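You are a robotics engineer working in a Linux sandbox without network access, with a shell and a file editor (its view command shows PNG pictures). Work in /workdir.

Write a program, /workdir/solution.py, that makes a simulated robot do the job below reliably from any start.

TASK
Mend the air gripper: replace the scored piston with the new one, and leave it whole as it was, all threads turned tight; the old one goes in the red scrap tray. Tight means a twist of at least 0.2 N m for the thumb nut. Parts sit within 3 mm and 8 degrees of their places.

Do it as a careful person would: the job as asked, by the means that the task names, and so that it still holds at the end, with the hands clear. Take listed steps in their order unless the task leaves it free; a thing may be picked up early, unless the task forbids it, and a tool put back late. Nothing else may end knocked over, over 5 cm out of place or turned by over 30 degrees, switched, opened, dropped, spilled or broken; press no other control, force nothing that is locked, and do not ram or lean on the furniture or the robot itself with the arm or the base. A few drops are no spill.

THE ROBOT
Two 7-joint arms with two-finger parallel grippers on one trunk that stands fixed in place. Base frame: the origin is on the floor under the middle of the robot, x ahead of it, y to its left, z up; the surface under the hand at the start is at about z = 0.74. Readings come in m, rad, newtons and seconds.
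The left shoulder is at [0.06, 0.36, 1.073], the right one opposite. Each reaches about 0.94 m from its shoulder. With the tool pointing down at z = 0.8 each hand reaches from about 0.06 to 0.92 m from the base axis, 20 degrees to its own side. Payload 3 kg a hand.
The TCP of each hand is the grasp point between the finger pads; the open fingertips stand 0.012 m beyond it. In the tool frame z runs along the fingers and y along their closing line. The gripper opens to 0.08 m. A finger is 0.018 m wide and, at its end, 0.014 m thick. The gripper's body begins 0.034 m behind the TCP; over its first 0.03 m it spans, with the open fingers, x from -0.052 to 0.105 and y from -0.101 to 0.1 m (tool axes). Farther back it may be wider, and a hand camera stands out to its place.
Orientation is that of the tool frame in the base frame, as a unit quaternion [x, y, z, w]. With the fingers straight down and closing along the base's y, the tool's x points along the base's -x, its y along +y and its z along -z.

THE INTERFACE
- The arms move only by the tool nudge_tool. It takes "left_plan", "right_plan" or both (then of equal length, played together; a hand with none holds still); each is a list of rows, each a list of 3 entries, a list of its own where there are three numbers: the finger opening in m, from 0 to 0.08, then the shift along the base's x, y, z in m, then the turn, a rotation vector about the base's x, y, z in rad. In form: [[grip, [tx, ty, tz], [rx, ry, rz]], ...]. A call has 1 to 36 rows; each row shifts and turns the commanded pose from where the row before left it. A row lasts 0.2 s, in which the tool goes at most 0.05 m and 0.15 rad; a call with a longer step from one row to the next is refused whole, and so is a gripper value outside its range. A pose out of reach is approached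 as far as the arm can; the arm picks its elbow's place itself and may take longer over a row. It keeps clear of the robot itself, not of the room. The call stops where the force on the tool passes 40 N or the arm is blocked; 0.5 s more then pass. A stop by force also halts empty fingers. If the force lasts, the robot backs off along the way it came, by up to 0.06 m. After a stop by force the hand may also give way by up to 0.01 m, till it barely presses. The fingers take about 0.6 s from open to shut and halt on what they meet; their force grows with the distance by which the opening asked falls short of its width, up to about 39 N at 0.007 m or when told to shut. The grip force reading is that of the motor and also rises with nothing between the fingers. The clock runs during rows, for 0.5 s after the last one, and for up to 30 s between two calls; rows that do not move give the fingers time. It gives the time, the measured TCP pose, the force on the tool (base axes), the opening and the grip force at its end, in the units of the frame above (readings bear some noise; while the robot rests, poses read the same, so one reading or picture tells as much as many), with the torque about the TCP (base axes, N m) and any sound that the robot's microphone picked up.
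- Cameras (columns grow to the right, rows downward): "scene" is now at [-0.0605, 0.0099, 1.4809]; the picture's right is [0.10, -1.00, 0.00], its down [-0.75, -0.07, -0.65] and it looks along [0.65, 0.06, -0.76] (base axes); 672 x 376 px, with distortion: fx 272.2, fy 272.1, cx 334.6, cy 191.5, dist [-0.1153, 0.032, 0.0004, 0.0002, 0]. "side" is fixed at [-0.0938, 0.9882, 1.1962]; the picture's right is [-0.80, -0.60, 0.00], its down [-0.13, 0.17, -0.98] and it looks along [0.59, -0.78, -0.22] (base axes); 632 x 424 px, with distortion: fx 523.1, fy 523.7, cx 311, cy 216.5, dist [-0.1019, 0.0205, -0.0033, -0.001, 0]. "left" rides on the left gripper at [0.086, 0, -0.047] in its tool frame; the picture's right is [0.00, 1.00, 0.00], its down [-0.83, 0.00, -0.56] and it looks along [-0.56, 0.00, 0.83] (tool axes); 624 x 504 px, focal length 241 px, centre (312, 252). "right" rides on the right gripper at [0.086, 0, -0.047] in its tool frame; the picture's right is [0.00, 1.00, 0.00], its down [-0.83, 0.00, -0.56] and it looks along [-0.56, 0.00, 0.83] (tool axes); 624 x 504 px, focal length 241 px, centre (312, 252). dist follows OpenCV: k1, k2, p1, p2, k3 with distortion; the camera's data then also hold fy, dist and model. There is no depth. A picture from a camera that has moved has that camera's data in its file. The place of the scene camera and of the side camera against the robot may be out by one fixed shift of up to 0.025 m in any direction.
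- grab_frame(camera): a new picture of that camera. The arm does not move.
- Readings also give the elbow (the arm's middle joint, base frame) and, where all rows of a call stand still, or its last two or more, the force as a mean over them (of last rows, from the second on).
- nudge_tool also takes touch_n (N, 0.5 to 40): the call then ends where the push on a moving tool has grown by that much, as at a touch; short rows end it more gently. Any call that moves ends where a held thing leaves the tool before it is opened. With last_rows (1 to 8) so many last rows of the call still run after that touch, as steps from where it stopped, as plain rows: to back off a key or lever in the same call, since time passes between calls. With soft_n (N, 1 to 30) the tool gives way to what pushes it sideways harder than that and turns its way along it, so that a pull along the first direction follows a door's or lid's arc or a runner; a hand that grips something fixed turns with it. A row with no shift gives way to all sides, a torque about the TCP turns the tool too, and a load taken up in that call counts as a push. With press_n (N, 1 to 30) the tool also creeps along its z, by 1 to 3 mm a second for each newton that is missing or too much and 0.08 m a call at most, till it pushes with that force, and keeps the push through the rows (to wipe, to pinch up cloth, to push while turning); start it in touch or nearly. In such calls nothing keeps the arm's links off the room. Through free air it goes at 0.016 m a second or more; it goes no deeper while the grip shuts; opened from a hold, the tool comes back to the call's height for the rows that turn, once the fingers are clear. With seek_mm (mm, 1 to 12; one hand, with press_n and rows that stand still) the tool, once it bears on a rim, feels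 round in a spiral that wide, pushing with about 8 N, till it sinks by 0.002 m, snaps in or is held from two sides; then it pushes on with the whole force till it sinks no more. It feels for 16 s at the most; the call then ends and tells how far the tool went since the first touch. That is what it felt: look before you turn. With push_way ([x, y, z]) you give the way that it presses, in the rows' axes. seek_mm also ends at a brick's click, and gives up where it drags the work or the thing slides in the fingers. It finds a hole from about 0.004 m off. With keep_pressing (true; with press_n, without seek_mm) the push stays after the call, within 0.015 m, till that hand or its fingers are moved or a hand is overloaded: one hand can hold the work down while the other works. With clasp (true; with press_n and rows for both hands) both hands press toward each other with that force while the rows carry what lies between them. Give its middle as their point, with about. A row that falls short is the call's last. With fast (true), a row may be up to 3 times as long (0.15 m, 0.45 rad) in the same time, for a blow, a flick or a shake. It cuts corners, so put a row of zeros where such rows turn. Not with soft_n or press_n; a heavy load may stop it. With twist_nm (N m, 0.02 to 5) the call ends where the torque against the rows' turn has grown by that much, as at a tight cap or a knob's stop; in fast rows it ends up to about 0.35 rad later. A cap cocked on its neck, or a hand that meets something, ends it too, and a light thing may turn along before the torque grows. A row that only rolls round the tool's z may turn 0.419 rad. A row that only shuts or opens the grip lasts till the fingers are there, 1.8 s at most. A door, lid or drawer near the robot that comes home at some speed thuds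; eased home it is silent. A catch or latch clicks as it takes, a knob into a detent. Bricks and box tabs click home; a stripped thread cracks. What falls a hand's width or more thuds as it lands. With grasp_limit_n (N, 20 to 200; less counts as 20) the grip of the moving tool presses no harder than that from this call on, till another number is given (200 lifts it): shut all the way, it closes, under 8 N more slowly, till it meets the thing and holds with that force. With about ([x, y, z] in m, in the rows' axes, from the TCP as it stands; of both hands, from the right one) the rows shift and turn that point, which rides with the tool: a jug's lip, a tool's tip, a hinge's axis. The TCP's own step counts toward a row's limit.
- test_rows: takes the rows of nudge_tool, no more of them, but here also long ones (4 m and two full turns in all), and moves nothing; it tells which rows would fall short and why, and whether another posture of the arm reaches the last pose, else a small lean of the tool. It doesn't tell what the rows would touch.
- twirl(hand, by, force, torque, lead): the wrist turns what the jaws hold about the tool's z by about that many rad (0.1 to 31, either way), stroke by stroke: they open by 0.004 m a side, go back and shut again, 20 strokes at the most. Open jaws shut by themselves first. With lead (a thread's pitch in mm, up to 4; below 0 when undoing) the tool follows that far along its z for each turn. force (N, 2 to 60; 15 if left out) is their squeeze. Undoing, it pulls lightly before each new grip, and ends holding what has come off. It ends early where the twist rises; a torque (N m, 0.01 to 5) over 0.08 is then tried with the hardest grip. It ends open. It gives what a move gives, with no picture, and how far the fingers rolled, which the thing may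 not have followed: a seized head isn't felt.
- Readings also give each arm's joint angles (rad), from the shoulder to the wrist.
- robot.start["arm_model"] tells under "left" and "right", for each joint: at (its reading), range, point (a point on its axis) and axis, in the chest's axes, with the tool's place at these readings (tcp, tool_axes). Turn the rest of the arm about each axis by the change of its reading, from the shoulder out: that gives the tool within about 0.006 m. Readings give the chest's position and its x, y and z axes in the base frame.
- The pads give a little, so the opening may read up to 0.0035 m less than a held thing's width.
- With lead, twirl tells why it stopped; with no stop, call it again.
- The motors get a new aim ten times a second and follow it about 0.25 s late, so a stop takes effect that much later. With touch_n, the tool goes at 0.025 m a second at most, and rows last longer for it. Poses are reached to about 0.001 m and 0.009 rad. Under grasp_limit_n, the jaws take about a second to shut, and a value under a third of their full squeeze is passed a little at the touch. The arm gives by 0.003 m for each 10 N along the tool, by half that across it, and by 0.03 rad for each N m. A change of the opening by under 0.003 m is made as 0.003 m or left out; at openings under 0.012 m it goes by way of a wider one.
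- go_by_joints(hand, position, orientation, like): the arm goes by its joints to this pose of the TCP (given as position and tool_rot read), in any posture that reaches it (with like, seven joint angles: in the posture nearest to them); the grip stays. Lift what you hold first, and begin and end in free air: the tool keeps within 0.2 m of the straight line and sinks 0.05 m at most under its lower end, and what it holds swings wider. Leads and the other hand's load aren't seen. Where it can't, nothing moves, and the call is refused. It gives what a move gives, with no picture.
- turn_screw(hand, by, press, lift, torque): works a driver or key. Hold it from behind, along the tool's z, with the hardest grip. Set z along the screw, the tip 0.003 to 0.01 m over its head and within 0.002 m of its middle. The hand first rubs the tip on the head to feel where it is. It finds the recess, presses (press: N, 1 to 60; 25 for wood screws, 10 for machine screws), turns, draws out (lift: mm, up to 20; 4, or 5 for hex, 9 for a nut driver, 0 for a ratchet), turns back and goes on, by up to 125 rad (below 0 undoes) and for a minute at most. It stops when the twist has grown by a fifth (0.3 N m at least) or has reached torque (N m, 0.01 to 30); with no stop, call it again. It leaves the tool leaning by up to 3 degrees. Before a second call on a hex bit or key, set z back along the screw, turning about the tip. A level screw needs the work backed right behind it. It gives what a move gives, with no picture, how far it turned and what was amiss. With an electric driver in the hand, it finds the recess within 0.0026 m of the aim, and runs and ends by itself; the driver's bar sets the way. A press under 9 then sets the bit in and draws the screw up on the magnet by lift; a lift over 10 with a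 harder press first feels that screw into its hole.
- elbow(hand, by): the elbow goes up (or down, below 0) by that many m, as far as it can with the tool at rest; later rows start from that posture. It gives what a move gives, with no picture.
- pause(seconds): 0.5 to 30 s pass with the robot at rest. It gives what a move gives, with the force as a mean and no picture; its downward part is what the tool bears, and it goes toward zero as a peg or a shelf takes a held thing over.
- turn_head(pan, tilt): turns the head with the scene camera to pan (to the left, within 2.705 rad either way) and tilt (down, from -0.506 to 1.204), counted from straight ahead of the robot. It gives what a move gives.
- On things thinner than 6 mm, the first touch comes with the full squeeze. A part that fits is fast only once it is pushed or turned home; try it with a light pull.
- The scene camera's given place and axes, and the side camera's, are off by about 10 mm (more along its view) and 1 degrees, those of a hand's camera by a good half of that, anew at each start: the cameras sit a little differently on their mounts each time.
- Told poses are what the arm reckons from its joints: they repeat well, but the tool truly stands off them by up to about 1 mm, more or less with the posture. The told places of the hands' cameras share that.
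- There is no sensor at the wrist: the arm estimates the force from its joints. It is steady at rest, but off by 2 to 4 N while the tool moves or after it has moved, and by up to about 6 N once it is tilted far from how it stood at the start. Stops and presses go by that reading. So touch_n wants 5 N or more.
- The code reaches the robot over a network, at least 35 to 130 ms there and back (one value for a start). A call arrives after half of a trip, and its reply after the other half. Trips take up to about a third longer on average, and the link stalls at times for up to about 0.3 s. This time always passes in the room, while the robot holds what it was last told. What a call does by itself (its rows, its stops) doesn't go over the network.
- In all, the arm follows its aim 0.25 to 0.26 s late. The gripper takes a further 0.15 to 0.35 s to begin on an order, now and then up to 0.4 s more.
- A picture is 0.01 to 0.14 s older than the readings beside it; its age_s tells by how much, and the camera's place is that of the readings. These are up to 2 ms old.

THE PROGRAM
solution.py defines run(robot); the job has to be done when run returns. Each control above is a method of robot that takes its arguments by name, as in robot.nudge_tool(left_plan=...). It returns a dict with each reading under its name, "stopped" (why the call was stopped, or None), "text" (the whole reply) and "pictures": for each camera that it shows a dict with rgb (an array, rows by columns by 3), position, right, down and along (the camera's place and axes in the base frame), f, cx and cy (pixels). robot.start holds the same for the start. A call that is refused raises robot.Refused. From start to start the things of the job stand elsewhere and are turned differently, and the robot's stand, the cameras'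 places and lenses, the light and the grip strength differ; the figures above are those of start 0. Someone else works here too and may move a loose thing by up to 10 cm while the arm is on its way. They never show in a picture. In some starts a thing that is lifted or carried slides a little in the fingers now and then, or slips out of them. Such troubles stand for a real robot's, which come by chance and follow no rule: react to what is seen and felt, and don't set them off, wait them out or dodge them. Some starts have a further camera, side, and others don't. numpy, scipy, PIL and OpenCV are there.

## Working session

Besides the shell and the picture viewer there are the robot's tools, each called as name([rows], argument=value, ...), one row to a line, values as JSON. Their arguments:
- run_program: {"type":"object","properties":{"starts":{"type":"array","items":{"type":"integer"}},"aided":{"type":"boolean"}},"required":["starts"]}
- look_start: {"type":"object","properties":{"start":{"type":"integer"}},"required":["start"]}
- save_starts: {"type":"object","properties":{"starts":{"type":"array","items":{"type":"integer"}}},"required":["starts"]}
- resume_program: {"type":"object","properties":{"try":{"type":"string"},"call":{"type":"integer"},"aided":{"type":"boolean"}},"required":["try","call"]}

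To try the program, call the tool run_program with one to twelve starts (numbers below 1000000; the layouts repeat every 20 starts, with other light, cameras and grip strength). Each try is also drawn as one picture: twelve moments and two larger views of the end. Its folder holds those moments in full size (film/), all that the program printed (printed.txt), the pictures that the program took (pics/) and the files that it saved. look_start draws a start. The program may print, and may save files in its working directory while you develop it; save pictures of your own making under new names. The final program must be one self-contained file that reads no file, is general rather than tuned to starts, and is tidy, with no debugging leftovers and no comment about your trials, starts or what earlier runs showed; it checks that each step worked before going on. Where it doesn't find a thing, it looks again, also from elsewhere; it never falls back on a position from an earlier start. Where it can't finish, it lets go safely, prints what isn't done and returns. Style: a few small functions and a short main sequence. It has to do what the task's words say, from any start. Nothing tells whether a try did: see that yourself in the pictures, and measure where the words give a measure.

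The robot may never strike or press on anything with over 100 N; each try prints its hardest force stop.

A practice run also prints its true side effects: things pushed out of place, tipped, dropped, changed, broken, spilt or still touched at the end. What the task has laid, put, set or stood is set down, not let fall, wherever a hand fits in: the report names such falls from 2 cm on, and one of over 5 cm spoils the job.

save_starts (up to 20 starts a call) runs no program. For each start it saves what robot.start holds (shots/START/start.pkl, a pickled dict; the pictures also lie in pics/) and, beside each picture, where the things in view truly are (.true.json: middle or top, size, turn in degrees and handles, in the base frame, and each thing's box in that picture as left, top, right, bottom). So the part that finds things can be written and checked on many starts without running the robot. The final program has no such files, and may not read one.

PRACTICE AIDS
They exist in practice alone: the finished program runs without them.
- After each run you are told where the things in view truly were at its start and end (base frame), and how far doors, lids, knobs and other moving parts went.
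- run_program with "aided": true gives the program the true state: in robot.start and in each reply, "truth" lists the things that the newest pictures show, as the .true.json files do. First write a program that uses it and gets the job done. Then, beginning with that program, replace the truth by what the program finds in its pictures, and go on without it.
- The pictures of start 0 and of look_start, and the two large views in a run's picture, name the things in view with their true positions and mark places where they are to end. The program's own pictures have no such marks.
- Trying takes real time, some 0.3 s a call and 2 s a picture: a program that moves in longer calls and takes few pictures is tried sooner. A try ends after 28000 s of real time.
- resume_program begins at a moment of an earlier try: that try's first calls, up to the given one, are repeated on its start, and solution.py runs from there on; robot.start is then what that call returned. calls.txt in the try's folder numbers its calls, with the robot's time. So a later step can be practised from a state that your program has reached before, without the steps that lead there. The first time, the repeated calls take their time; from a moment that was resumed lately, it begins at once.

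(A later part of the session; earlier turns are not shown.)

View /workdir/v/a.png

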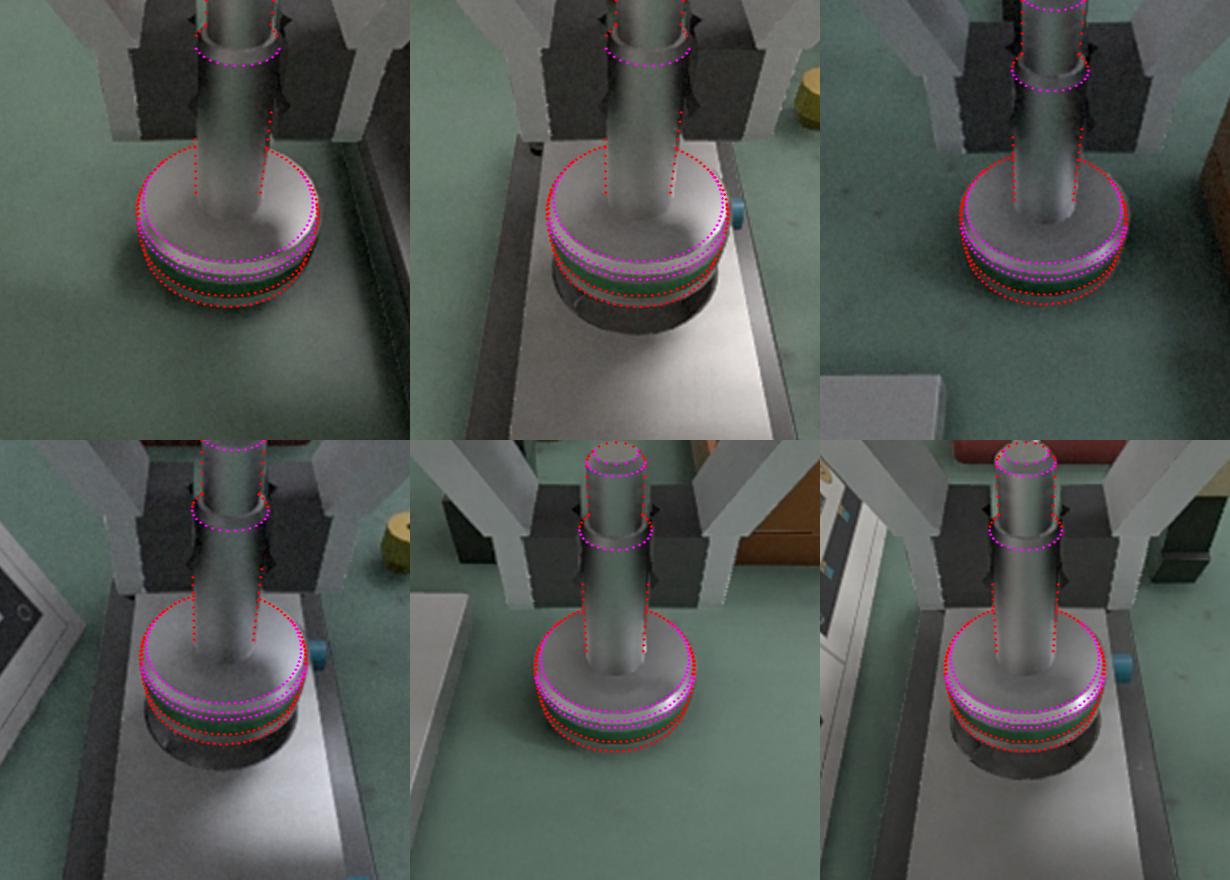

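```bash
cd /workdir; grep -h "before\|TRUE_UP" runs/014_start{0,6,15}/log.txt; awk '/BRING thumb/{f=1} f' runs/014_start0/log.txt | head -40 | cut -c1-120; awk '/BRING thumb/{f++} f==2' runs/014_start0/log.txt | grep "y-138\|y-42" | awk '{printf "%s %s | ", $5,$6}' | cut -c1-1400
```

```text
before [570.6 150.9 740.0] 0.17
TRUE_UP [570.2 150.8 740.0] 0.02 n=[23, 23]
before [619.1 -50.3 740.0] -0.25
TRUE_UP [620.0 -50.6 740.0] 0.00 n=[23, 23]
before [570.4 49.4 740.0] 0.11
TRUE_UP [570.0 49.9 740.0] -0.04 n=[23, 23]
BRING thumb nut -> None t=52.8 c37 wall=81
    . c39 t=58.2 l p=[570.5 221.6 917.3] e=[0.1 0.7 -0.2] y-90 l0 F=[1 0 0] Mz=-0.16 gap=80.0  
   pic 10 c41
  fit 0.89 moved 0.9 thumb nut at [570 220 848] h-1 t0 ERR [-0.2 0.4 0.2] true y-90.0 t0
 confirmed thumb nut at [570 221 848] h0 t0 ERR [0.4 0.9 0.5] true y-90.0 t0
    . c43 t=61.4 l p=[570.9 221.0 891.3] e=[0.5 0.1 -0.5] y-90 l0 F=[0 0 2] Mz=0.05 gap=44.1  
    . c44 t=63.5 l p=[571.0 220.6 857.2] e=[0.6 -0.3 -0.3] y-90 l0 F=[0 0 2] Mz=-0.13 gap=44.1  
    . c45 t=66.1 l p=[571.1 221.0 857.7] e=[0.7 0.1 0.2] y-138 l0 F=[2 -1 1] Mz=-0.15 gap=24.5  
    . c46 t=67.7 l p=[569.1 221.1 858.0] e=[-1.3 0.2 0.5] y-42 l0 F=[-8 0 5] Mz=-0.13 gap=24.3  
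    . c47 t=68.6 l p=[569.1 221.0 858.0] e=[-1.3 0.1 -4.5] y-42 l0 F=[-3 -2 -7] Mz=-0.09 gap=24.3  
    . c48 t=71.6 l p=[570.8 221.1 857.6] e=[0.7 0.0 -0.2] y-138 l0 F=[2 -2 1] Mz=-0.10 gap=24.9  
    . c49 t=73.1 l p=[569.5 220.8 857.7] e=[-0.6 -0.3 -0.1] y-42 l0 F=[-3 -0 2] Mz=0.05 gap=24.9  
    . c50 t=74.1 l p=[569.5 220.8 857.7] e=[-0.6 -0.3 -5.1] y-42 l0 F=[0 -1 -9] Mz=0.08 gap=24.9  
    . c51 t=77.5 l p=[570.7 221.1 858.1] e=[0.6 0.1 -0.1] y-138 l0 F=[2 -3 0] Mz=-0.12 gap=25.1  
    . c52 t=79.0 l p=[569.7 221.0 858.4] e=[-0.4 0.0 0.2] y-42 l0 F=[-4 -2 -0] Mz=-0.12 gap=25.1  
    . c53 t=80.0 l p=[569.7 221.0 858.4] e=[-0.4 0.0 -4.8] y-42 l0 F=[-1 -3 -10] Mz=-0.12 gap=25.1  
    . c54 t=83.1 l p=[570.6 220.8 857.8] e=[0.4 -0.2 -0.7] y-138 l0 F=[2 -1 0] Mz=-0.02 gap=25.1  
    . c55 t=84.7 l p=[569.6 220.7 858.4] e=[-0.6 -0.3 -0.1] y-42 l0 F=[-2 -6 3] Mz=-0.02 gap=25.1  
    . c56 t=85.6 l p=[569.6 220.7 858.4] e=[-0.6 -0.3 -5.1] y-42 l0 F=[2 -7 -8] Mz=-0.07 gap=25.1  
    . c57 t=88.8 l p=[570.6 220.8 859.0] e=[0.5 -0.1 0.2] y-138 l0 F=[2 -2 1] Mz=-0.09 gap=24.5  
    . c58 t=90.3 l p=[569.4 220.8 859.3] e=[-0.7 -0.1 0.5] y-42 l0 F=[-3 -4 4] Mz=-0.07 gap=24.5  
    . c59 t=91.3 l p=[569.4 220.8 859.3] e=[-0.7 -0.1 -4.5] y-42 l0 F=[2 -5 -8] Mz=-0.10 gap=24.5  
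    . c60 t=94.7 l p=[571.1 221.0 858.7] e=[1.0 0.1 -0.5] y-138 l0 F=[2 -2 2] Mz=-0.03 gap=24.5  
    . c61 t=96.2 l p=[569.4 220.9 859.1] e=[-0.7 0.0 -0.1] y-42 l0 F=[-0 -1 1] Mz=0.07 gap=24.3  
    . c62 t=97.2 l p=[569.4 220.9 859.1] e=[-0.7 0.0 -5.1] y-42 l0 F=[-1 -1 -12] Mz=0.07 gap=24.3  
    . c63 t=100.5 l p=[570.7 220.7 859.3] e=[0.6 -0.2 -0.2] y-138 l0 F=[2 -1 0] Mz=-0.04 gap=24.9  
    . c64 t=102.1 l p=[569.5 221.0 859.5] e=[-0.6 0.1 0.0] y-42 l0 F=[0 -3 1] Mz=0.04 gap=24.9  
    . c65 t=103.0 l p=[569.5 221.0 859.6] e=[-0.6 0.1 -4.9] y-42 l0 F=[2 -5 -10] Mz=0.05 gap=24.9  
    . c66 t=106.4 l p=[570.6 220.7 859.8] e=[0.5 -0.1 -0.0] y-138 l0 F=[2 -1 2] Mz=0.04 gap=25.1  
    . c67 t=108.0 l p=[569.9 220.8 860.1] e=[-0.2 -0.0 0.3] y-42 l0 F=[-0 -2 1] Mz=-0.01 gap=25.1  
    . c68 t=108.9 l p=[569.9 220.8 860.1] e=[-0.2 -0.0 -4.7] y-42 l0 F=[4 -2 -9] Mz=-0.01 gap=25.1  
    . c69 t=112.3 l p=[570.6 220.8 860.2] e=[0.5 -0.0 0.0] y-138 l0 F=[3 -4 0] Mz=-0.06 gap=24.9  
    . c70 t=113.8 l p=[569.6 220.8 860.3] e=[-0.5 -0.0 0.1] y-42 l0 F=[-0 -2 1] Mz=0.13 gap=24.9  
    . c71 t=114.8 l p=[569.6 220.8 860.3] e=[-0.5 -0.0 -4.9] y-42 l0 F=[-1 -2 -9] Mz=0.11 gap=24.9  
    . c72 t=118.5 l p=[570.6 220.6 860.3] e=[0.4 -0.2 -0.2] y-138 l0 F=[4 -2 1] Mz=-0.04 gap=24.5  
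    . c73 t=120.1 l p=[569.7 220.6 860.8] e=[-0.5 -0.2 0.3] y-42 l0 F=[0 -5 2] Mz=-0.14 gap=24.5  
    . c74 t=121.0 l p=[569.6 220.6 860.8] e=[-0.6 -0.2 -4.7] y-42 l0 F=[4 -6 -7] Mz=-0.15 gap=24.5  
    . c75 t=124.4 l p=[570.6 220.8 860.7] e=[0.4 0.0 -0.1] y-138 l0 F=[2 -3 0] Mz=-0.05 gap=24.5  
    . c76 t=126.0 l p=[569.7 220.6 861.0] e=[-0.5 -0.2 0.2] y-42 l0 F=[0 -5 0] Mz=-0.05 gap=24.3  
    . c77 t=126.9 l p=[569.7 220.6 861.0] e=[-0.5 -0.2 -4.8] y-42 l0 F=[4 -6 -9] Mz=-0.06 gap=24.3  
p=[570.6 80.6 | p=[569.7 80.8 | p=[569.7 80.8 | p=[570.6 80.6 | p=[570.0 80.7 | p=[570.0 80.6 | p=[570.8 81.0 | p=[569.5 80.8 | p=[569.5 80.8 | p=[570.8 80.9 | p=[569.4 80.8 | p=[569.4 80.8 | p=[570.7 80.7 | p=[569.7 80.6 | p=[569.7 80.5 | p=[570.4 80.4 | p=[570.0 80.5 | p=[570.0 80.5 | p=[570.8 80.9 | p=[569.4 80.7 | p=[569.4 80.7 | p=[570.9 80.7 | p=[569.9 80.6 | p=[569.8 80.6 | p=[571.0 80.9 | p=[569.3 81.0 | p=[569.3 81.0 | p=[570.6 80.8 | p=[569.7 80.7 | p=[569.7 80.7 | p=[570.9 80.8 | p=[569.8 80.9 | p=[569.8 80.9 | p=[570.8 80.8 | p=[569.5 80.8 | p=[569.5 80.8 | p=[571.2 80.9 | p=[569.4 81.2 | p=[569.4 81.1 | p=[570.9 80.9 | p=[569.6 80.9 | p=[569.6 81.0 | p=[571.1 81.1 | p=[569.3 81.2 | p=[569.3 81.2 | p=[571.0 80.8 | p=[569.6 80.8 | p=[569.6 80.8 | p=[570.3 80.4 | p=[569.8 80.4 | p=[569.8 80.4 | p=[570.8 80.8 | p=[569.7 81.1 | p=[569.7 81.1 | p=[570.7 80.6 | p=[569.8 80.6 | p=[569.8 80.6 | p=[570.5 80.3 | p=[570.0 80.3 | p=[570.0 80.3 | p=[570.9 80.7 | p=[569.4 81.0 | p=[569.5 81.0 | p=[570.5 80.4 | p=[569.8 80.8 | p=[569.8 80.8 | p=[570.6 80.3 | p=[570.1 80.8 | p=[570.0 81.2 | 0.0 -0.0] | p=[569.7 80.7 | 
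```

```bash
cd /workdir && ls && wc -l src/*.py && cat src/a_head.py src/b_geom.py src/c_shapes.py
```

```text
__pycache__
aided1.py
build.py
cal0.py
cal1.py
cal2.py
col.py
data.py
dims.json
dims.py
fing.py
fing2.py
ft.py
harness.py
lab.py
lib0.py
lib1.py
lib2.py
mock.py
models.py
mont.py
mounts.pkl
mounts2.pkl
pics
prog.py
pv.py
rp.py
runs
shots
solution.py
src
start0
sub.py
t1.py
t2.py
t3.py
t4.py
t5.py
t6.py
t7.py
t8.py
tune.py
v
vis.py
   23 src/a_head.py
   75 src/b_geom.py
   21 src/c_shapes.py
  111 src/d_see.py
  103 src/e_arm.py
  200 src/f_bench.py
  231 src/g_handle.py
   48 src/h_main.py
  812 total
"""Mend the air gripper: take it apart, change the piston and build it up again.

Every part has a model of a few convex pieces. The models are fitted to the hand cameras' pictures to find the
parts, in the fingers too, and make the height map by which grasps, routes and places to put things are chosen.
"""
import itertools
from typing import NamedTuple

import cv2
import numpy as np
from scipy.spatial import ConvexHull
from scipy.spatial.transform import Rotation

TABLE = 0.74
MM, DEG = 0.001, np.pi / 180
RANDOM = np.random.default_rng(0)
inv = np.linalg.inv


class Trouble(Exception):
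    """A step has not gone as it should."""


# ---------------------------------------------------------------- models

def pose(place=(0, 0, 0), turn=(0, 0, 0)):
    matrix = np.eye(4)
    matrix[:3, :3], matrix[:3, 3] = Rotation.from_rotvec(turn).as_matrix(), place
    return matrix


def apply(matrix, points):
    return np.asarray(points) @ matrix[:3, :3].T + matrix[:3, 3]


def turn_of(matrix):
    return Rotation.from_matrix(matrix[:3, :3]).as_rotvec()


def prism(xs, outline):
    return [(x, y, z) for x in xs for y, z in outline]


def box(*spans):
    return list(itertools.product(*spans))


def lathe(*outline, y=0):
    angles = np.linspace(0, 2 * np.pi, 10 + int(outline[0][0] / 2) * 2, endpoint=False)
    return [(radius * np.cos(a), y + radius * np.sin(a), z) for a in angles for radius, z in outline]


def twice(*pieces):
    return [np.multiply(piece, (sign, sign, 1)) for piece in pieces for sign in (1, -1)]


class Shape:
    """Convex pieces, given by their corners in mm, with points along their edges and throughout their bulk."""

    def __init__(self, colours, *pieces):
        self.colours = tuple(colours.split())
        self.pieces = [np.array(piece) * MM for piece in pieces]
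        hulls = [ConvexHull(piece) for piece in self.pieces]
        planes = [np.unique(hull.equations.round(6), axis=0) for hull in hulls]
        self.planes, self.firsts = np.vstack(planes), np.cumsum([0] + [len(p) for p in planes[:-1]])
        edges = np.array([sample for hull in hulls for sample in self.edge_samples(hull)])
        at, _, one, other = edges.transpose(1, 0, 2)
        joints = [self.contains(at + 0.1 * MM * (a * one + b * other)) for a, b in ((1, -1), (-1, 1), (1, 1))]
        self.edges = edges[~np.any(joints, axis=0)].transpose(1, 0, 2)
        low, high = at.min(0), at.max(0)
        grid = np.array(box(*(np.arange(a + MM, b, 6 * MM) for a, b in zip(low, high))))
        self.bulk = np.vstack([grid[self.contains(grid)], self.edges[0, ::2], *self.pieces])
        self.middle, self.size = (low + high) / 2, high - low

    @staticmethod
    def edge_samples(hull):
        """Point, direction and the two faces' normals, every 2 mm along the edges."""
        for face, k in box(range(len(hull.simplices)), range(3)):
            one, other = hull.equations[[face, hull.neighbors[face, k]], :3]
            if hull.neighbors[face, k] > face and one @ other < 0.999:
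                a, b = hull.points[np.delete(hull.simplices[face], k)]
                count = int(np.linalg.norm(b - a) / (2 * MM)) + 1
                yield from ((a + (b - a) * (i + 0.5) / count, (b - a) / count, one, other) for i in range(count))

    def heights(self, points):
        return points @ self.planes[:, :3].T + self.planes[:, 3]

    def contains(self, points):
        return (np.maximum.reduceat(self.heights(points), self.firsts, axis=1) < 0).any(1)

    def hides(self, eye, points):
        a, b = self.heights(eye) + 0.2 * MM, self.heights(points) + 0.2 * MM
        cut = np.clip(a / (a - b + 1e-12), 0, 1)
        enter = np.maximum.reduceat(np.where(a > 0, np.where(b > 0, 1, cut), 0), self.firsts, axis=1)
        leave = np.minimum.reduceat(np.where(b > 0, cut, 1), self.firsts, axis=1)
        return (enter < leave).any(1)


BODY = Shape("steel black", box((-50, 50), (-115.3, 115.3), (0, 10)), box((-27, 27), (-84.6, 84.6), (10, 56)),
             lathe((20.6, 24), (20.6, 56.15)), *twice(lathe((4, 56), (4, 106.5), (2.2, 110), y=70)))
GUIDE = Shape("orange", box((-26.7, 26.7), (-85.2, 85.2), (0, 12)),
              *twice(box((13.6, 26.7), (-56.3, 56.3), (12, 19.8)), box((-26.7, 26.7), (56.3, 85.2), (12, 34))))
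COVER = Shape("steel", *twice(box((13.4, 27), (-40.3, 40.3), (0.3, 8.3)), box((-27, 27), (40.3, 85.2), (0.3, 8.3))))
NUT = Shape("brass", lathe((8.8, 0.2), (8.8, 8.5)), lathe((12.7, 8.5), (12.7, 21.1)), lathe((4.5, 0), (4.5, 21.3)))
WEDGE = Shape("brass", prism((-12, 12), [(-18.1, 0), (18.1, 0), (9, 16.7), (-9, 16.7)]), lathe((5.5, 0), (5.5, 16.9)))
JAW = (prism((-12, 12), [(-9.4, 0), (19.4, 0), (19.4, 21), (-19.6, 21)]),
       prism((-12, 12), [(-14.5, 21), (0.4, 21), (0.4, 64), (-4.5, 78), (-14.5, 78)]),
       box((-11.3, 11.3), (-17.3, -14.5), (51, 75.7)))
PISTON = (lathe((19.5, 0.2), (19.5, 12.4), (18.2, 14)), lathe((20, 5), (20, 10.6)),
          lathe((6.9, 14), (6.9, 46.8), (5, 48.7)), lathe((5, 48.7), (5, 58.9), (3.8, 60.2)))
TRAY = Shape("red", box((-57, 57), (-72, 72), (0, 4)),
             *twice(box((57, 60), (-75, 75), (0, 35)), box((-57, 57), (72, 75), (0, 35))))
PAD = Shape("black", box((-8.6, 8.6), (0, 9.6), (-5.7, 9.7)))
FINGER = Shape("steel", box((-8.6, 8.6), (9.6, 14.7), (-5.7, 9.9)), box((-9.8, 9.8), (12, 26.4), (-37, -23.4)),
               prism((-9.8, 9.8), [(8.5, -5.7), (15.2, -5.7), (26.4, -23.4), (17.6, -23.4)]))
PALM = Shape("steel", box((-20, 20), (-101, 101), (-100, -36)))
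HOUSING = Shape("steel", box((-27, 27), (-101, 101), (-70, -34)), box((-52, 105), (-45, 45), (-100, -50)),
                box((-55, 55), (-55, 55), (-160, -100)),
                [(x, y, z) for y in (-25, 25) for x, z in ((74, -50), (95, -34), (105, -34), (105, -50))])
```

```bash
cd /workdir && cat src/d_see.py src/e_arm.py
```

```text
# ---------------------------------------------------------------- seeing

# The logarithms of red over green, of blue over green and of green, each less that of the table.
COLOURS = {"table": (0, 0, -0.1), "steel": (0.21, 0.11, 0.2), "black": (0.13, 0.03, -1), "brass": (0.33, -0.55, 0),
           "orange": (0.75, -0.45, 0), "red": (0.95, 0.1, -0.7), "tan": (0.42, -0.12, 0), "blue": (-0.5, 0.35, 0)}
FINE = 3, 3, 1.5, 1.5, 0.7, 0.7, 0.7, 0.7


def smooth(image, blur):
    return cv2.GaussianBlur(image.astype(np.float32), (0, 0), blur)


def slopes(image, blur):
    image = smooth(image, blur) * (blur + 0.7)
    return cv2.Sobel(image, -1, 1, 0, scale=0.3), cv2.Sobel(image, -1, 0, 1, scale=0.3)


def sample(image, pixels):
    return cv2.remap(image, pixels.astype(np.float32), None, cv2.INTER_LINEAR)


class View:
    """A picture, the camera's pose, and the things that are known to stand in it, as (shape, pose)."""

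    def __init__(self, picture, camera, things):
        self.rgb, self.camera, self.things = picture["rgb"], camera, things
        self.focal, self.centre = picture["f"], np.array([picture["cx"], picture["cy"]])
        red, green, blue = np.log(smooth(self.rgb, 1) + 8).transpose(2, 0, 1)
        tones = np.dstack([red - green, blue - green, green])
        greenish = (red + blue - 2 * green < -0.17) & (red - green < -0.05)
        tones -= np.median(tones[greenish], axis=0) if greenish.any() else 0
        self.labels = np.argmin([(tones - np.float32(c)) ** 2 @ np.float32((1, 1, 0.06)) for c in COLOURS.values()], 0)
        self.cues = {}

    def mask(self, *colours):
        return np.isin(self.labels, [list(COLOURS).index(colour) for colour in colours]).astype(np.float32)

    def covered(self, things):
        cover = np.zeros(self.labels.shape, np.uint8)
        for shape, place in things:
            for piece in shape.pieces:
                cv2.fillConvexPoly(cover, cv2.convexHull(np.int32(self.project(apply(place, piece)))), 1)
        return cv2.dilate(cover, np.ones((7, 7)))

    def project(self, points):
        points = apply(inv(self.camera), points)
        return points[..., :2] / np.maximum(points[..., 2:], MM) * self.focal + self.centre

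    def shows(self, points, things):
        pixels = self.project(points)
        seen = ((pixels > 3) & (pixels < np.subtract(self.labels.shape[::-1], 4))).all(1)
        for shape, place in things:
            seen[seen] = ~shape.hides(apply(inv(place), self.camera[:3, 3]), apply(inv(place), points[seen]))
        return seen

    def outline(self, shape, place, others):
        """A shape's visible edges: points, outward normals in the picture, and which lie on its silhouette."""
        at, along, one, other = shape.edges @ place[:3, :3].T
        at = at + place[:3, 3]
        fronts = [((at - self.camera[:3, 3]) * normal).sum(1) < 0 for normal in (one, other)]
        rim = fronts[0] != fronts[1]
        pixels = self.project(at)
        across = (self.project(at + along) - pixels)[:, ::-1] * (1, -1)
        length = np.linalg.norm(across, axis=1) + 1e-9
        across *= (np.sign(((self.project(at + MM * (one + other)) - pixels) * across).sum(1)) / length)[:, None]
        keep = (rim | fronts[0] & ((one * other).sum(1) < 0.8)) & (RANDOM.random(len(at)) < length)
        keep[keep] = self.shows(at[keep], self.things + others)
        return at[keep], across[keep], rim[keep]

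    def match(self, shape, points, across, rim, blur):
        """How well each edge point lies on an edge of the picture, with the shape's colour on its inner side."""
        if blur not in self.cues:
            u, v = slopes(np.sqrt(self.rgb + 4.0), blur)
            self.cues[blur] = np.dstack([(u * u).sum(2), 2 * (u * v).sum(2), (v * v).sum(2)])
        if (shape.colours, blur) not in self.cues:
            self.cues[shape.colours, blur] = np.dstack(slopes(self.mask(*shape.colours), blur))
        pixels, (u, v) = self.project(points), across.T
        edge = np.sqrt(np.abs((sample(self.cues[blur], pixels) * np.c_[u * u, u * v, v * v]).sum(2)))
        return edge / (edge + 2.5) - 0.4 * rim * (sample(self.cues[shape.colours, blur], pixels) * across).sum(2)


def fit(views, items, others, frame, spread, blurs=FINE, count=300):
    """Shift and turn the items together, in the frame's axes, till they match the views; others may hide them.

    The spread, in mm and degrees, says how far they may be off. Gives the motion and the match, from 0 to 1.
    """
    spread = np.repeat((MM, DEG), 3) * spread
    tries = RANDOM.normal(size=(3 * count, 6)) * spread
    tries[0], motion, last = 0, np.eye(4), None
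    for blur in blurs:
        if blur != last:
            moved, last = [(shape, motion @ place) for shape, place in items], blur
            outlines = [(view, item[0], *view.outline(*item, moved + others)) for view in views for item in moved]
            outlines = [(view, shape, apply(inv(motion @ frame), at), *rest)
                        for view, shape, at, *rest in outlines if len(at)]
            if sum(len(outline[2]) for outline in outlines) < 15:
                return motion, 0.0
        turns = frame[:3, :3] @ Rotation.from_rotvec(tries[:, 3:]).as_matrix()
        shifts = apply(frame, tries[:, None, :3])
        match = np.hstack([view.match(shape, at @ turns.transpose(0, 2, 1) + shifts, across, rim, blur)
                           for view, shape, at, across, rim in outlines]).mean(1)
        order = np.argsort(0.004 * ((tries / (spread + 1e-12)) ** 2).sum(1) - match)
        best = tries[order[:count // 12]]
        motion = frame @ pose(best[0, :3], best[0, 3:]) @ inv(frame)
        a, b, c = best[RANDOM.integers(len(best), size=(3, count))]
        tries = np.vstack([best, a + 0.6 * (b - c) + RANDOM.normal(size=(count, 6)) * spread * 0.03 * blur])
    return motion, match[order[0]]




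# ---------------------------------------------------------------- the arms

WORK_YAW = -90
SHOULDER, REACH = (0.06, 0.36), 0.79
CAMERA = pose((0.086, 0, -0.047), (0, -34.2 * DEG, 0)) @ pose(turn=(0, 0, 90 * DEG))


class Hand(NamedTuple):
    """A pose of the TCP, with its yaw and its lean about the closing line in degrees, and the opening."""
    x: float
    y: float
    z: float
    yaw: float = WORK_YAW
    lean: float = 0
    grip: float = 0.08

    @classmethod
    def at(cls, place, grip):
        yaw, lean = np.arctan2(-place[0, 1], place[1, 1]) / DEG, np.arctan2(place[2, 0], -place[2, 2]) / DEG
        return cls(*place[:3, 3], wrapped(yaw), lean, grip)

    @property
    def pose(self):
        return pose(self[:3], (0, 0, self.yaw * DEG)) @ pose(turn=(0, (180 + self.lean) * DEG, 0))

    def but(self, up=0, **changes):
        return self._replace(**{"z": self.z + up, **changes})

    def steps_to(self, goal, step, turn=8):
        change = np.subtract(goal, self)[:5]
        count = int(0.9999 * max(np.linalg.norm(change[:3]) / step, np.hypot(*change[3:]) / turn)) + 1
        return [Hand(*(self[:5] + change * (k + 1) / count), goal.grip) for k in range(count)]


def wrapped(yaw):
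    return (yaw + 225) % 360 - 225


def fingers(place, gap):
    sides = [place @ pose(turn=(0, 0, angle)) @ pose((0, gap / 2, 0)) for angle in (0, np.pi)]
    return box((PAD, FINGER), sides)


class Arm:
    def __init__(self, robot, side):
        self.robot, self.side = robot, side
        self.sign = 1 if side == "left" else -1
        self.rest = Hand(0.38, 0.52 * self.sign, 1.1, yaw=0)
        self.read(robot.start)
        self.aim, self.hand = self.pose, Hand.at(self.pose, min(self.gap, 0.08))
        # The fingers in the picture show how the camera really sits on its mount.
        own = [(PALM, pose()), *fingers(pose(), self.gap)]
        motion, _ = fit([View(robot.start["pictures"][side], CAMERA, [])], own, [], pose(), (5, 5, 5, 0.3, 0.3, 0.3),
                        (8, 8, 5, 5) + FINE)
        self.mount = inv(motion) @ CAMERA

    def read(self, reply):
        own = {key[len(self.side) + 1:]: value for key, value in reply.items() if key.startswith(self.side)}
        self.pose = pose(own["position"], Rotation.from_quat(own["tool_rot"]).as_rotvec())
        self.force, self.twist = np.linalg.norm(own["contact_force"]), own["moment"][2]
        self.gap, self.squeeze = own["finger_gap"], own["gripper_force"]

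    def holds(self):
        return self.hand.grip == 0 and self.gap > 0.005 and self.squeeze > 15

    def plan(self, hands):
        poses = [self.aim] + [hand.pose for hand in hands]
        return {self.side + "_plan": [[float(hand.grip), (b - a)[:3, 3].tolist(), turn_of(b @ inv(a)).tolist()]
                                      for hand, a, b in zip(hands, poses, poses[1:])]}

    def move(self, *hands, step=0.045, turn=8, **stops):
        """Go through the poses, and tell whether something stopped the arm."""
        path = [self.hand]
        for hand in hands:
            path += path[-1].steps_to(hand, step, turn)
        while len(path) > 1:
            rows, path = path[:36], path[35:]
            reply = self.robot.nudge_tool(**self.plan(rows), **stops)
            self.read(reply)
            self.hand, self.aim = rows[-1], rows[-1].pose
            shift, turn = (self.pose - self.aim)[:3, 3], turn_of(self.pose @ inv(self.aim))
            if reply["stopped"] or np.linalg.norm(shift) > 0.015 or np.linalg.norm(turn) > 0.1:
                self.hand, self.aim = Hand.at(self.pose, 0 if self.squeeze > 15 else rows[-1].grip), self.pose
                return True
            if self.force < 5:  # the robot's commanded pose drifts, so keep track of it while nothing pushes
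                self.aim = pose(turn=turn - 0.7 * turn.clip(-0.01, 0.01)) @ self.aim
                self.aim[:3, 3] = self.pose[:3, 3] - 0.7 * shift.clip(-MM, MM)
        return False

    def spans(self, hand):
        wrist = apply(hand.pose, (0, 0, -0.2))[:2] * (1, self.sign)
        return 0.2 < np.linalg.norm(wrist - SHOULDER) < REACH and -200 < hand.yaw * self.sign < 95

    def reaches(self, hand):
        rows = [Hand(*np.add(self.hand, hand) / 2), hand]
        return self.spans(hand) and "every row is in reach" in self.robot.test_rows(**self.plan(rows))["text"]

    def look(self):
        self.read(self.robot.pause(seconds=0.5))
        picture = self.robot.grab_frame(camera=self.side)["pictures"][self.side]
        return View(picture, self.pose @ self.mount, [(PALM, self.pose), *fingers(self.pose, self.gap)])
```

```bash
cd /workdir && cat src/f_bench.py
```

```text
# ---------------------------------------------------------------- the bench and what stands on it

NOWHERE = pose((0, 0, -1))
CELL = 0.0025
GRID = np.dstack(np.meshgrid(np.arange(0.1, 1.1, CELL), np.arange(-0.7, 0.75, CELL)))
SURVEY = Hand(0.45, 0.15, 1.12, 0, 15), Hand(0.62, 0.22, 1.1, lean=20), Hand(0.5, -0.1, 1.1, lean=10)
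MATCH = 0.48


def cells(points):
    return ((points[..., :2] - GRID[0, 0]) / CELL).round().clip(0, np.subtract(GRID.shape[1::-1], 1)).astype(np.int32)


def widened(plan, margin):
    return cv2.dilate(plan, cv2.getStructuringElement(cv2.MORPH_ELLIPSE, (2 * round(margin / CELL) + 1,) * 2))


def depth(region):
    return cv2.distanceTransform(np.uint8(region), cv2.DIST_L2, 5) * CELL


def rise(terrain, points):
    """How far the points have to go up to clear the terrain."""
    column, row = cells(points).T
    return (terrain[row, column] - points[:, 2]).max()


def tilt(place):
    return np.arccos(place[2, 2].clip(-1, 1)) / DEG


class Part:
    """A thing whose pose is kept against its base, which is the room (None), another part or an arm.

    The seat is its place on the body, grip and width tell where the fingers take it (all in mm), turns is its
    symmetry about z, and falls are the turns in degrees by which it can come to lie.
    """

    def __init__(self, name, shape, seat=(0, 0, 0), grip=(0, 0, 0), width=0, turns=2, falls=(), heading=0):
        self.name, self.shape, self.turns, self.width = name, shape, turns, width * MM
        self.seat, self.grip = pose(np.multiply(seat, MM), (0, 0, heading * DEG)), np.multiply(grip, MM)
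        self.rests = [pose(turn=np.multiply(fall, DEG)) for fall in ((0, 0, 0), *falls)]
        self.colours, self.height = shape.colours, shape.size.min() / 3  # what to search for, and how high up
        self.base, self.offset = None, NOWHERE

    @property
    def pose(self):
        return self.base.pose @ self.offset if self.base else self.offset

    def set(self, place, base=None):
        self.base, self.offset = base, inv(base.pose) @ place if base else place

    def aligned(self, place, other):
        """The same place, turned as near to the other as the symmetry allows."""
        between, step = inv(place) @ other, 2 * np.pi / self.turns
        angle = np.arctan2(between[1, 0] - between[0, 1], between[0, 0] + between[1, 1])
        return place @ pose(turn=(0, 0, round(angle / step) * step))

    def apart(self, place, other):
        return np.linalg.norm(apply(self.aligned(place, other) - other, self.shape.bulk), axis=1).mean()

    def settled(self, place):
        """A nearly upright pose made upright, and stood on the table if it is that low."""
        if tilt(place) > 8:
            return place
        (x, y, z), heading = place[:3, 3], np.arctan2(place[1, 0], place[0, 0])
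        return self.aligned(pose((x, y, z if z > TABLE + 0.005 else TABLE), (0, 0, heading)), pose())


class Bench:
    """Knows where the parts and the bare table are, moves the hands over them, and finds what is missing."""

    def __init__(self, robot, parts):
        self.arms, self.parts = [Arm(robot, "left"), Arm(robot, "right")], parts
        self.bare = np.zeros(GRID.shape[:2], bool)

    def carried_by(self, base):
        return [part for part in self.parts if part.base is base]

    def things(self, *without):
        return [(part.shape, part.pose) for part in self.parts
                if part not in without and part.base not in without and part.pose[2, 3] > 0]

    def terrain(self, unknown=True):
        """The heights of the parts at rest, and a steep heap wherever the bare table has never been seen."""
        known = np.full(self.bare.shape, TABLE, np.float32)
        held = [part for arm in self.arms for part in self.carried_by(arm)]
        pieces = [apply(place, piece) for shape, place in self.things(*held) for piece in shape.pieces]
        for corners in sorted(pieces, key=lambda corners: corners[:, 2].max()):
            cv2.fillConvexPoly(known, cv2.convexHull(cells(corners)), corners[:, 2].max())
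        self.bare |= known > TABLE + MM
        return np.maximum(known, TABLE + np.minimum(1.55 * depth(~self.bare) - 0.008, 0.3) * unknown)

    def bulk(self, arm, *gaps):
        """Points throughout the hand and its load, in the tool's frame."""
        own = [apply(place, shape.bulk) for gap in gaps for shape, place in fingers(pose((0, 0, 0.003)), gap)]
        load = [apply(part.offset, part.shape.bulk) for part in self.carried_by(arm)]
        return np.vstack([HOUSING.bulk + (0, 0, 0.003), *own, *load])

    def travel(self, arm, goal):
        """Go up, over everything and down to the goal, or as near as is clear. A load is carried low and slowly."""
        for other in self.arms:
            if other is not arm and other.hand[:2] != other.rest[:2]:
                self.cross(other, other.rest)
        self.cross(arm, goal)

    def cross(self, arm, goal):
        loaded = bool(self.carried_by(arm))
        margin, step = (0.01, 0.025) if loaded else (0.02, 0.04)
        terrain, bulk = widened(self.terrain(), 0.01) + margin, self.bulk(arm, arm.gap, goal.grip)
        path = [arm.hand] + arm.hand.steps_to(goal, step)
        floor = np.array([hand.z + rise(terrain, apply(hand.pose, bulk)) for hand in path])
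        lowest = [TABLE if loaded else max(hand.z, TABLE + 0.12) for hand in path]
        floor[1:-1] = np.max([floor[:-2], floor[1:-1], floor[2:], lowest[1:-1]], axis=0)
        floor[0], floor[-1] = max(floor[0], arm.hand.z), max(floor[-1], goal.z)
        heights = np.minimum(np.maximum.accumulate(floor), np.maximum.accumulate(floor[::-1])[::-1])
        path = [hand.but(z=z) for hand, z in zip(path, heights)]
        if arm.move(path[0], step=0.008, touch_n=20) or arm.move(*path[1:]) if loaded else arm.move(*path):
            raise Trouble(f"the {arm.side} hand was stopped on its way")

    def look(self, arm):
        view = arm.look()
        table = cv2.morphologyEx(smooth(view.mask("table"), 2), cv2.MORPH_OPEN, np.ones((9, 9)))
        self.bare |= sample(table, view.project(np.insert(GRID, 2, TABLE, axis=2))) > 0.6
        return view

    def look_from(self, hand):
        for arm in self.arms:
            if arm.reaches(hand):
                self.travel(arm, hand.but(grip=0) if self.carried_by(arm) else hand)
                return [self.look(arm)]
        return []

    def survey(self, shift=(0, 0)):
        return [view for hand in SURVEY for view in self.look_from(hand.but(x=hand.x + shift[0], y=hand.y + shift[1]))]

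    def standing_out(self, part, views):
        """A plan of how much each place stands out in the part's colours, as a patch of about its size."""
        alike = [thing for thing in self.things(part) if set(part.colours) & set(thing[0].colours)]
        surface, hits, sights = np.dstack([GRID, self.terrain(unknown=False) + part.height]), 0, 0.2
        for view in views:
            pixels, hit = view.project(surface), view.mask(*part.colours) * (1 - view.covered(alike + view.things))
            hits += sample(hit, pixels)
            sights += sample(np.maximum(hit, 1 - view.covered(self.things(part) + view.things)), pixels)
        radius = part.shape.size.mean() / 3
        too_big = depth(depth(~self.bare) < 3 * radius) < 3 * radius + 0.01
        plan = hits / sights * ~too_big
        in_reach = np.linalg.norm(np.abs(GRID) - SHOULDER, axis=2) < REACH
        return (smooth(plan, radius / CELL) - smooth(plan, 3 * radius / CELL)) * in_reach

    def peak(self, plan):
        return np.dstack([GRID, self.terrain(unknown=False)]).reshape(-1, 3)[plan.argmax()]

    def fit_at_rest(self, views, part, guess, spread=(4, 4, 0.7, 1, 1, 5), blurs=FINE):
        items = [(part.shape, guess)] + [(rider.shape, guess @ rider.offset) for rider in self.carried_by(part)]
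        motion, match = fit(views, items, self.things(part), pose(apply(guess, part.shape.middle)), spread, blurs)
        return match, motion @ guess

    def examine(self, part, spot, *guesses):
        """Look at a spot from two sides and fit the part there, however it may lie. Tell whether it is there."""
        above = Hand(*spot).but(up=0.07 + part.shape.size.max() / 3)
        sides = (view for yaw in (WORK_YAW, 0, -45, -135, 45) for view in self.look_from(above.but(yaw=yaw)))
        views = list(itertools.islice(sides, 2))
        if not views:
            return False
        x, y, z = self.peak(self.standing_out(part, views) * (np.linalg.norm(GRID - spot[:2], axis=2) < 0.05))
        for rest, heading in box(part.rests, range(0, 360, 30)):
            if heading * part.turns < 360 or 45 < tilt(rest) < 135:
                turned = pose(turn=(0, 0, heading * DEG)) @ rest
                middle, lowest = apply(turned, part.shape.middle), apply(turned, part.shape.bulk)[:, 2].min()
                guesses += (pose((x - middle[0], y - middle[1], z - lowest)) @ turned,)
        rough = [self.fit_at_rest(views, part, guess, (10, 10, 0.5, 1, 1, 10), (8, 5, 3)) for guess in guesses]
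        rough.sort(key=lambda result: -result[0])
        match, place = max((self.fit_at_rest(views, part, guess) for _, guess in rough[:4]), key=lambda r: r[0])
        if match > MATCH:
            part.set(part.settled(place))
        return match > MATCH

    def find(self, part, views=None):
        """Search the whole bench, from other places each time."""
        for shift in ((0, 0), (-0.08, 0.1), (0.05, -0.1)):
            plan, views = self.standing_out(part, views or self.survey(shift)), None
            for _ in range(3):
                spot = self.peak(plan) + (0, 0, part.height)
                if self.examine(part, spot):
                    return
                plan[np.linalg.norm(GRID - spot[:2], axis=2) < 0.05] = -1
        raise Trouble(f"the {part.name} cannot be found")

    def confirm(self, part):
        """See that a part is where it should be, or else find it."""
        expected = part.pose
        views = self.look_from(Hand(*apply(expected, part.grip)).but(up=0.06))
        match, place = self.fit_at_rest(views, part, expected)
        if match < MATCH or part.apart(place, expected) > 0.0025:
            part.set(NOWHERE)
            if not self.examine(part, apply(expected, part.shape.middle), expected):
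                self.find(part)
```

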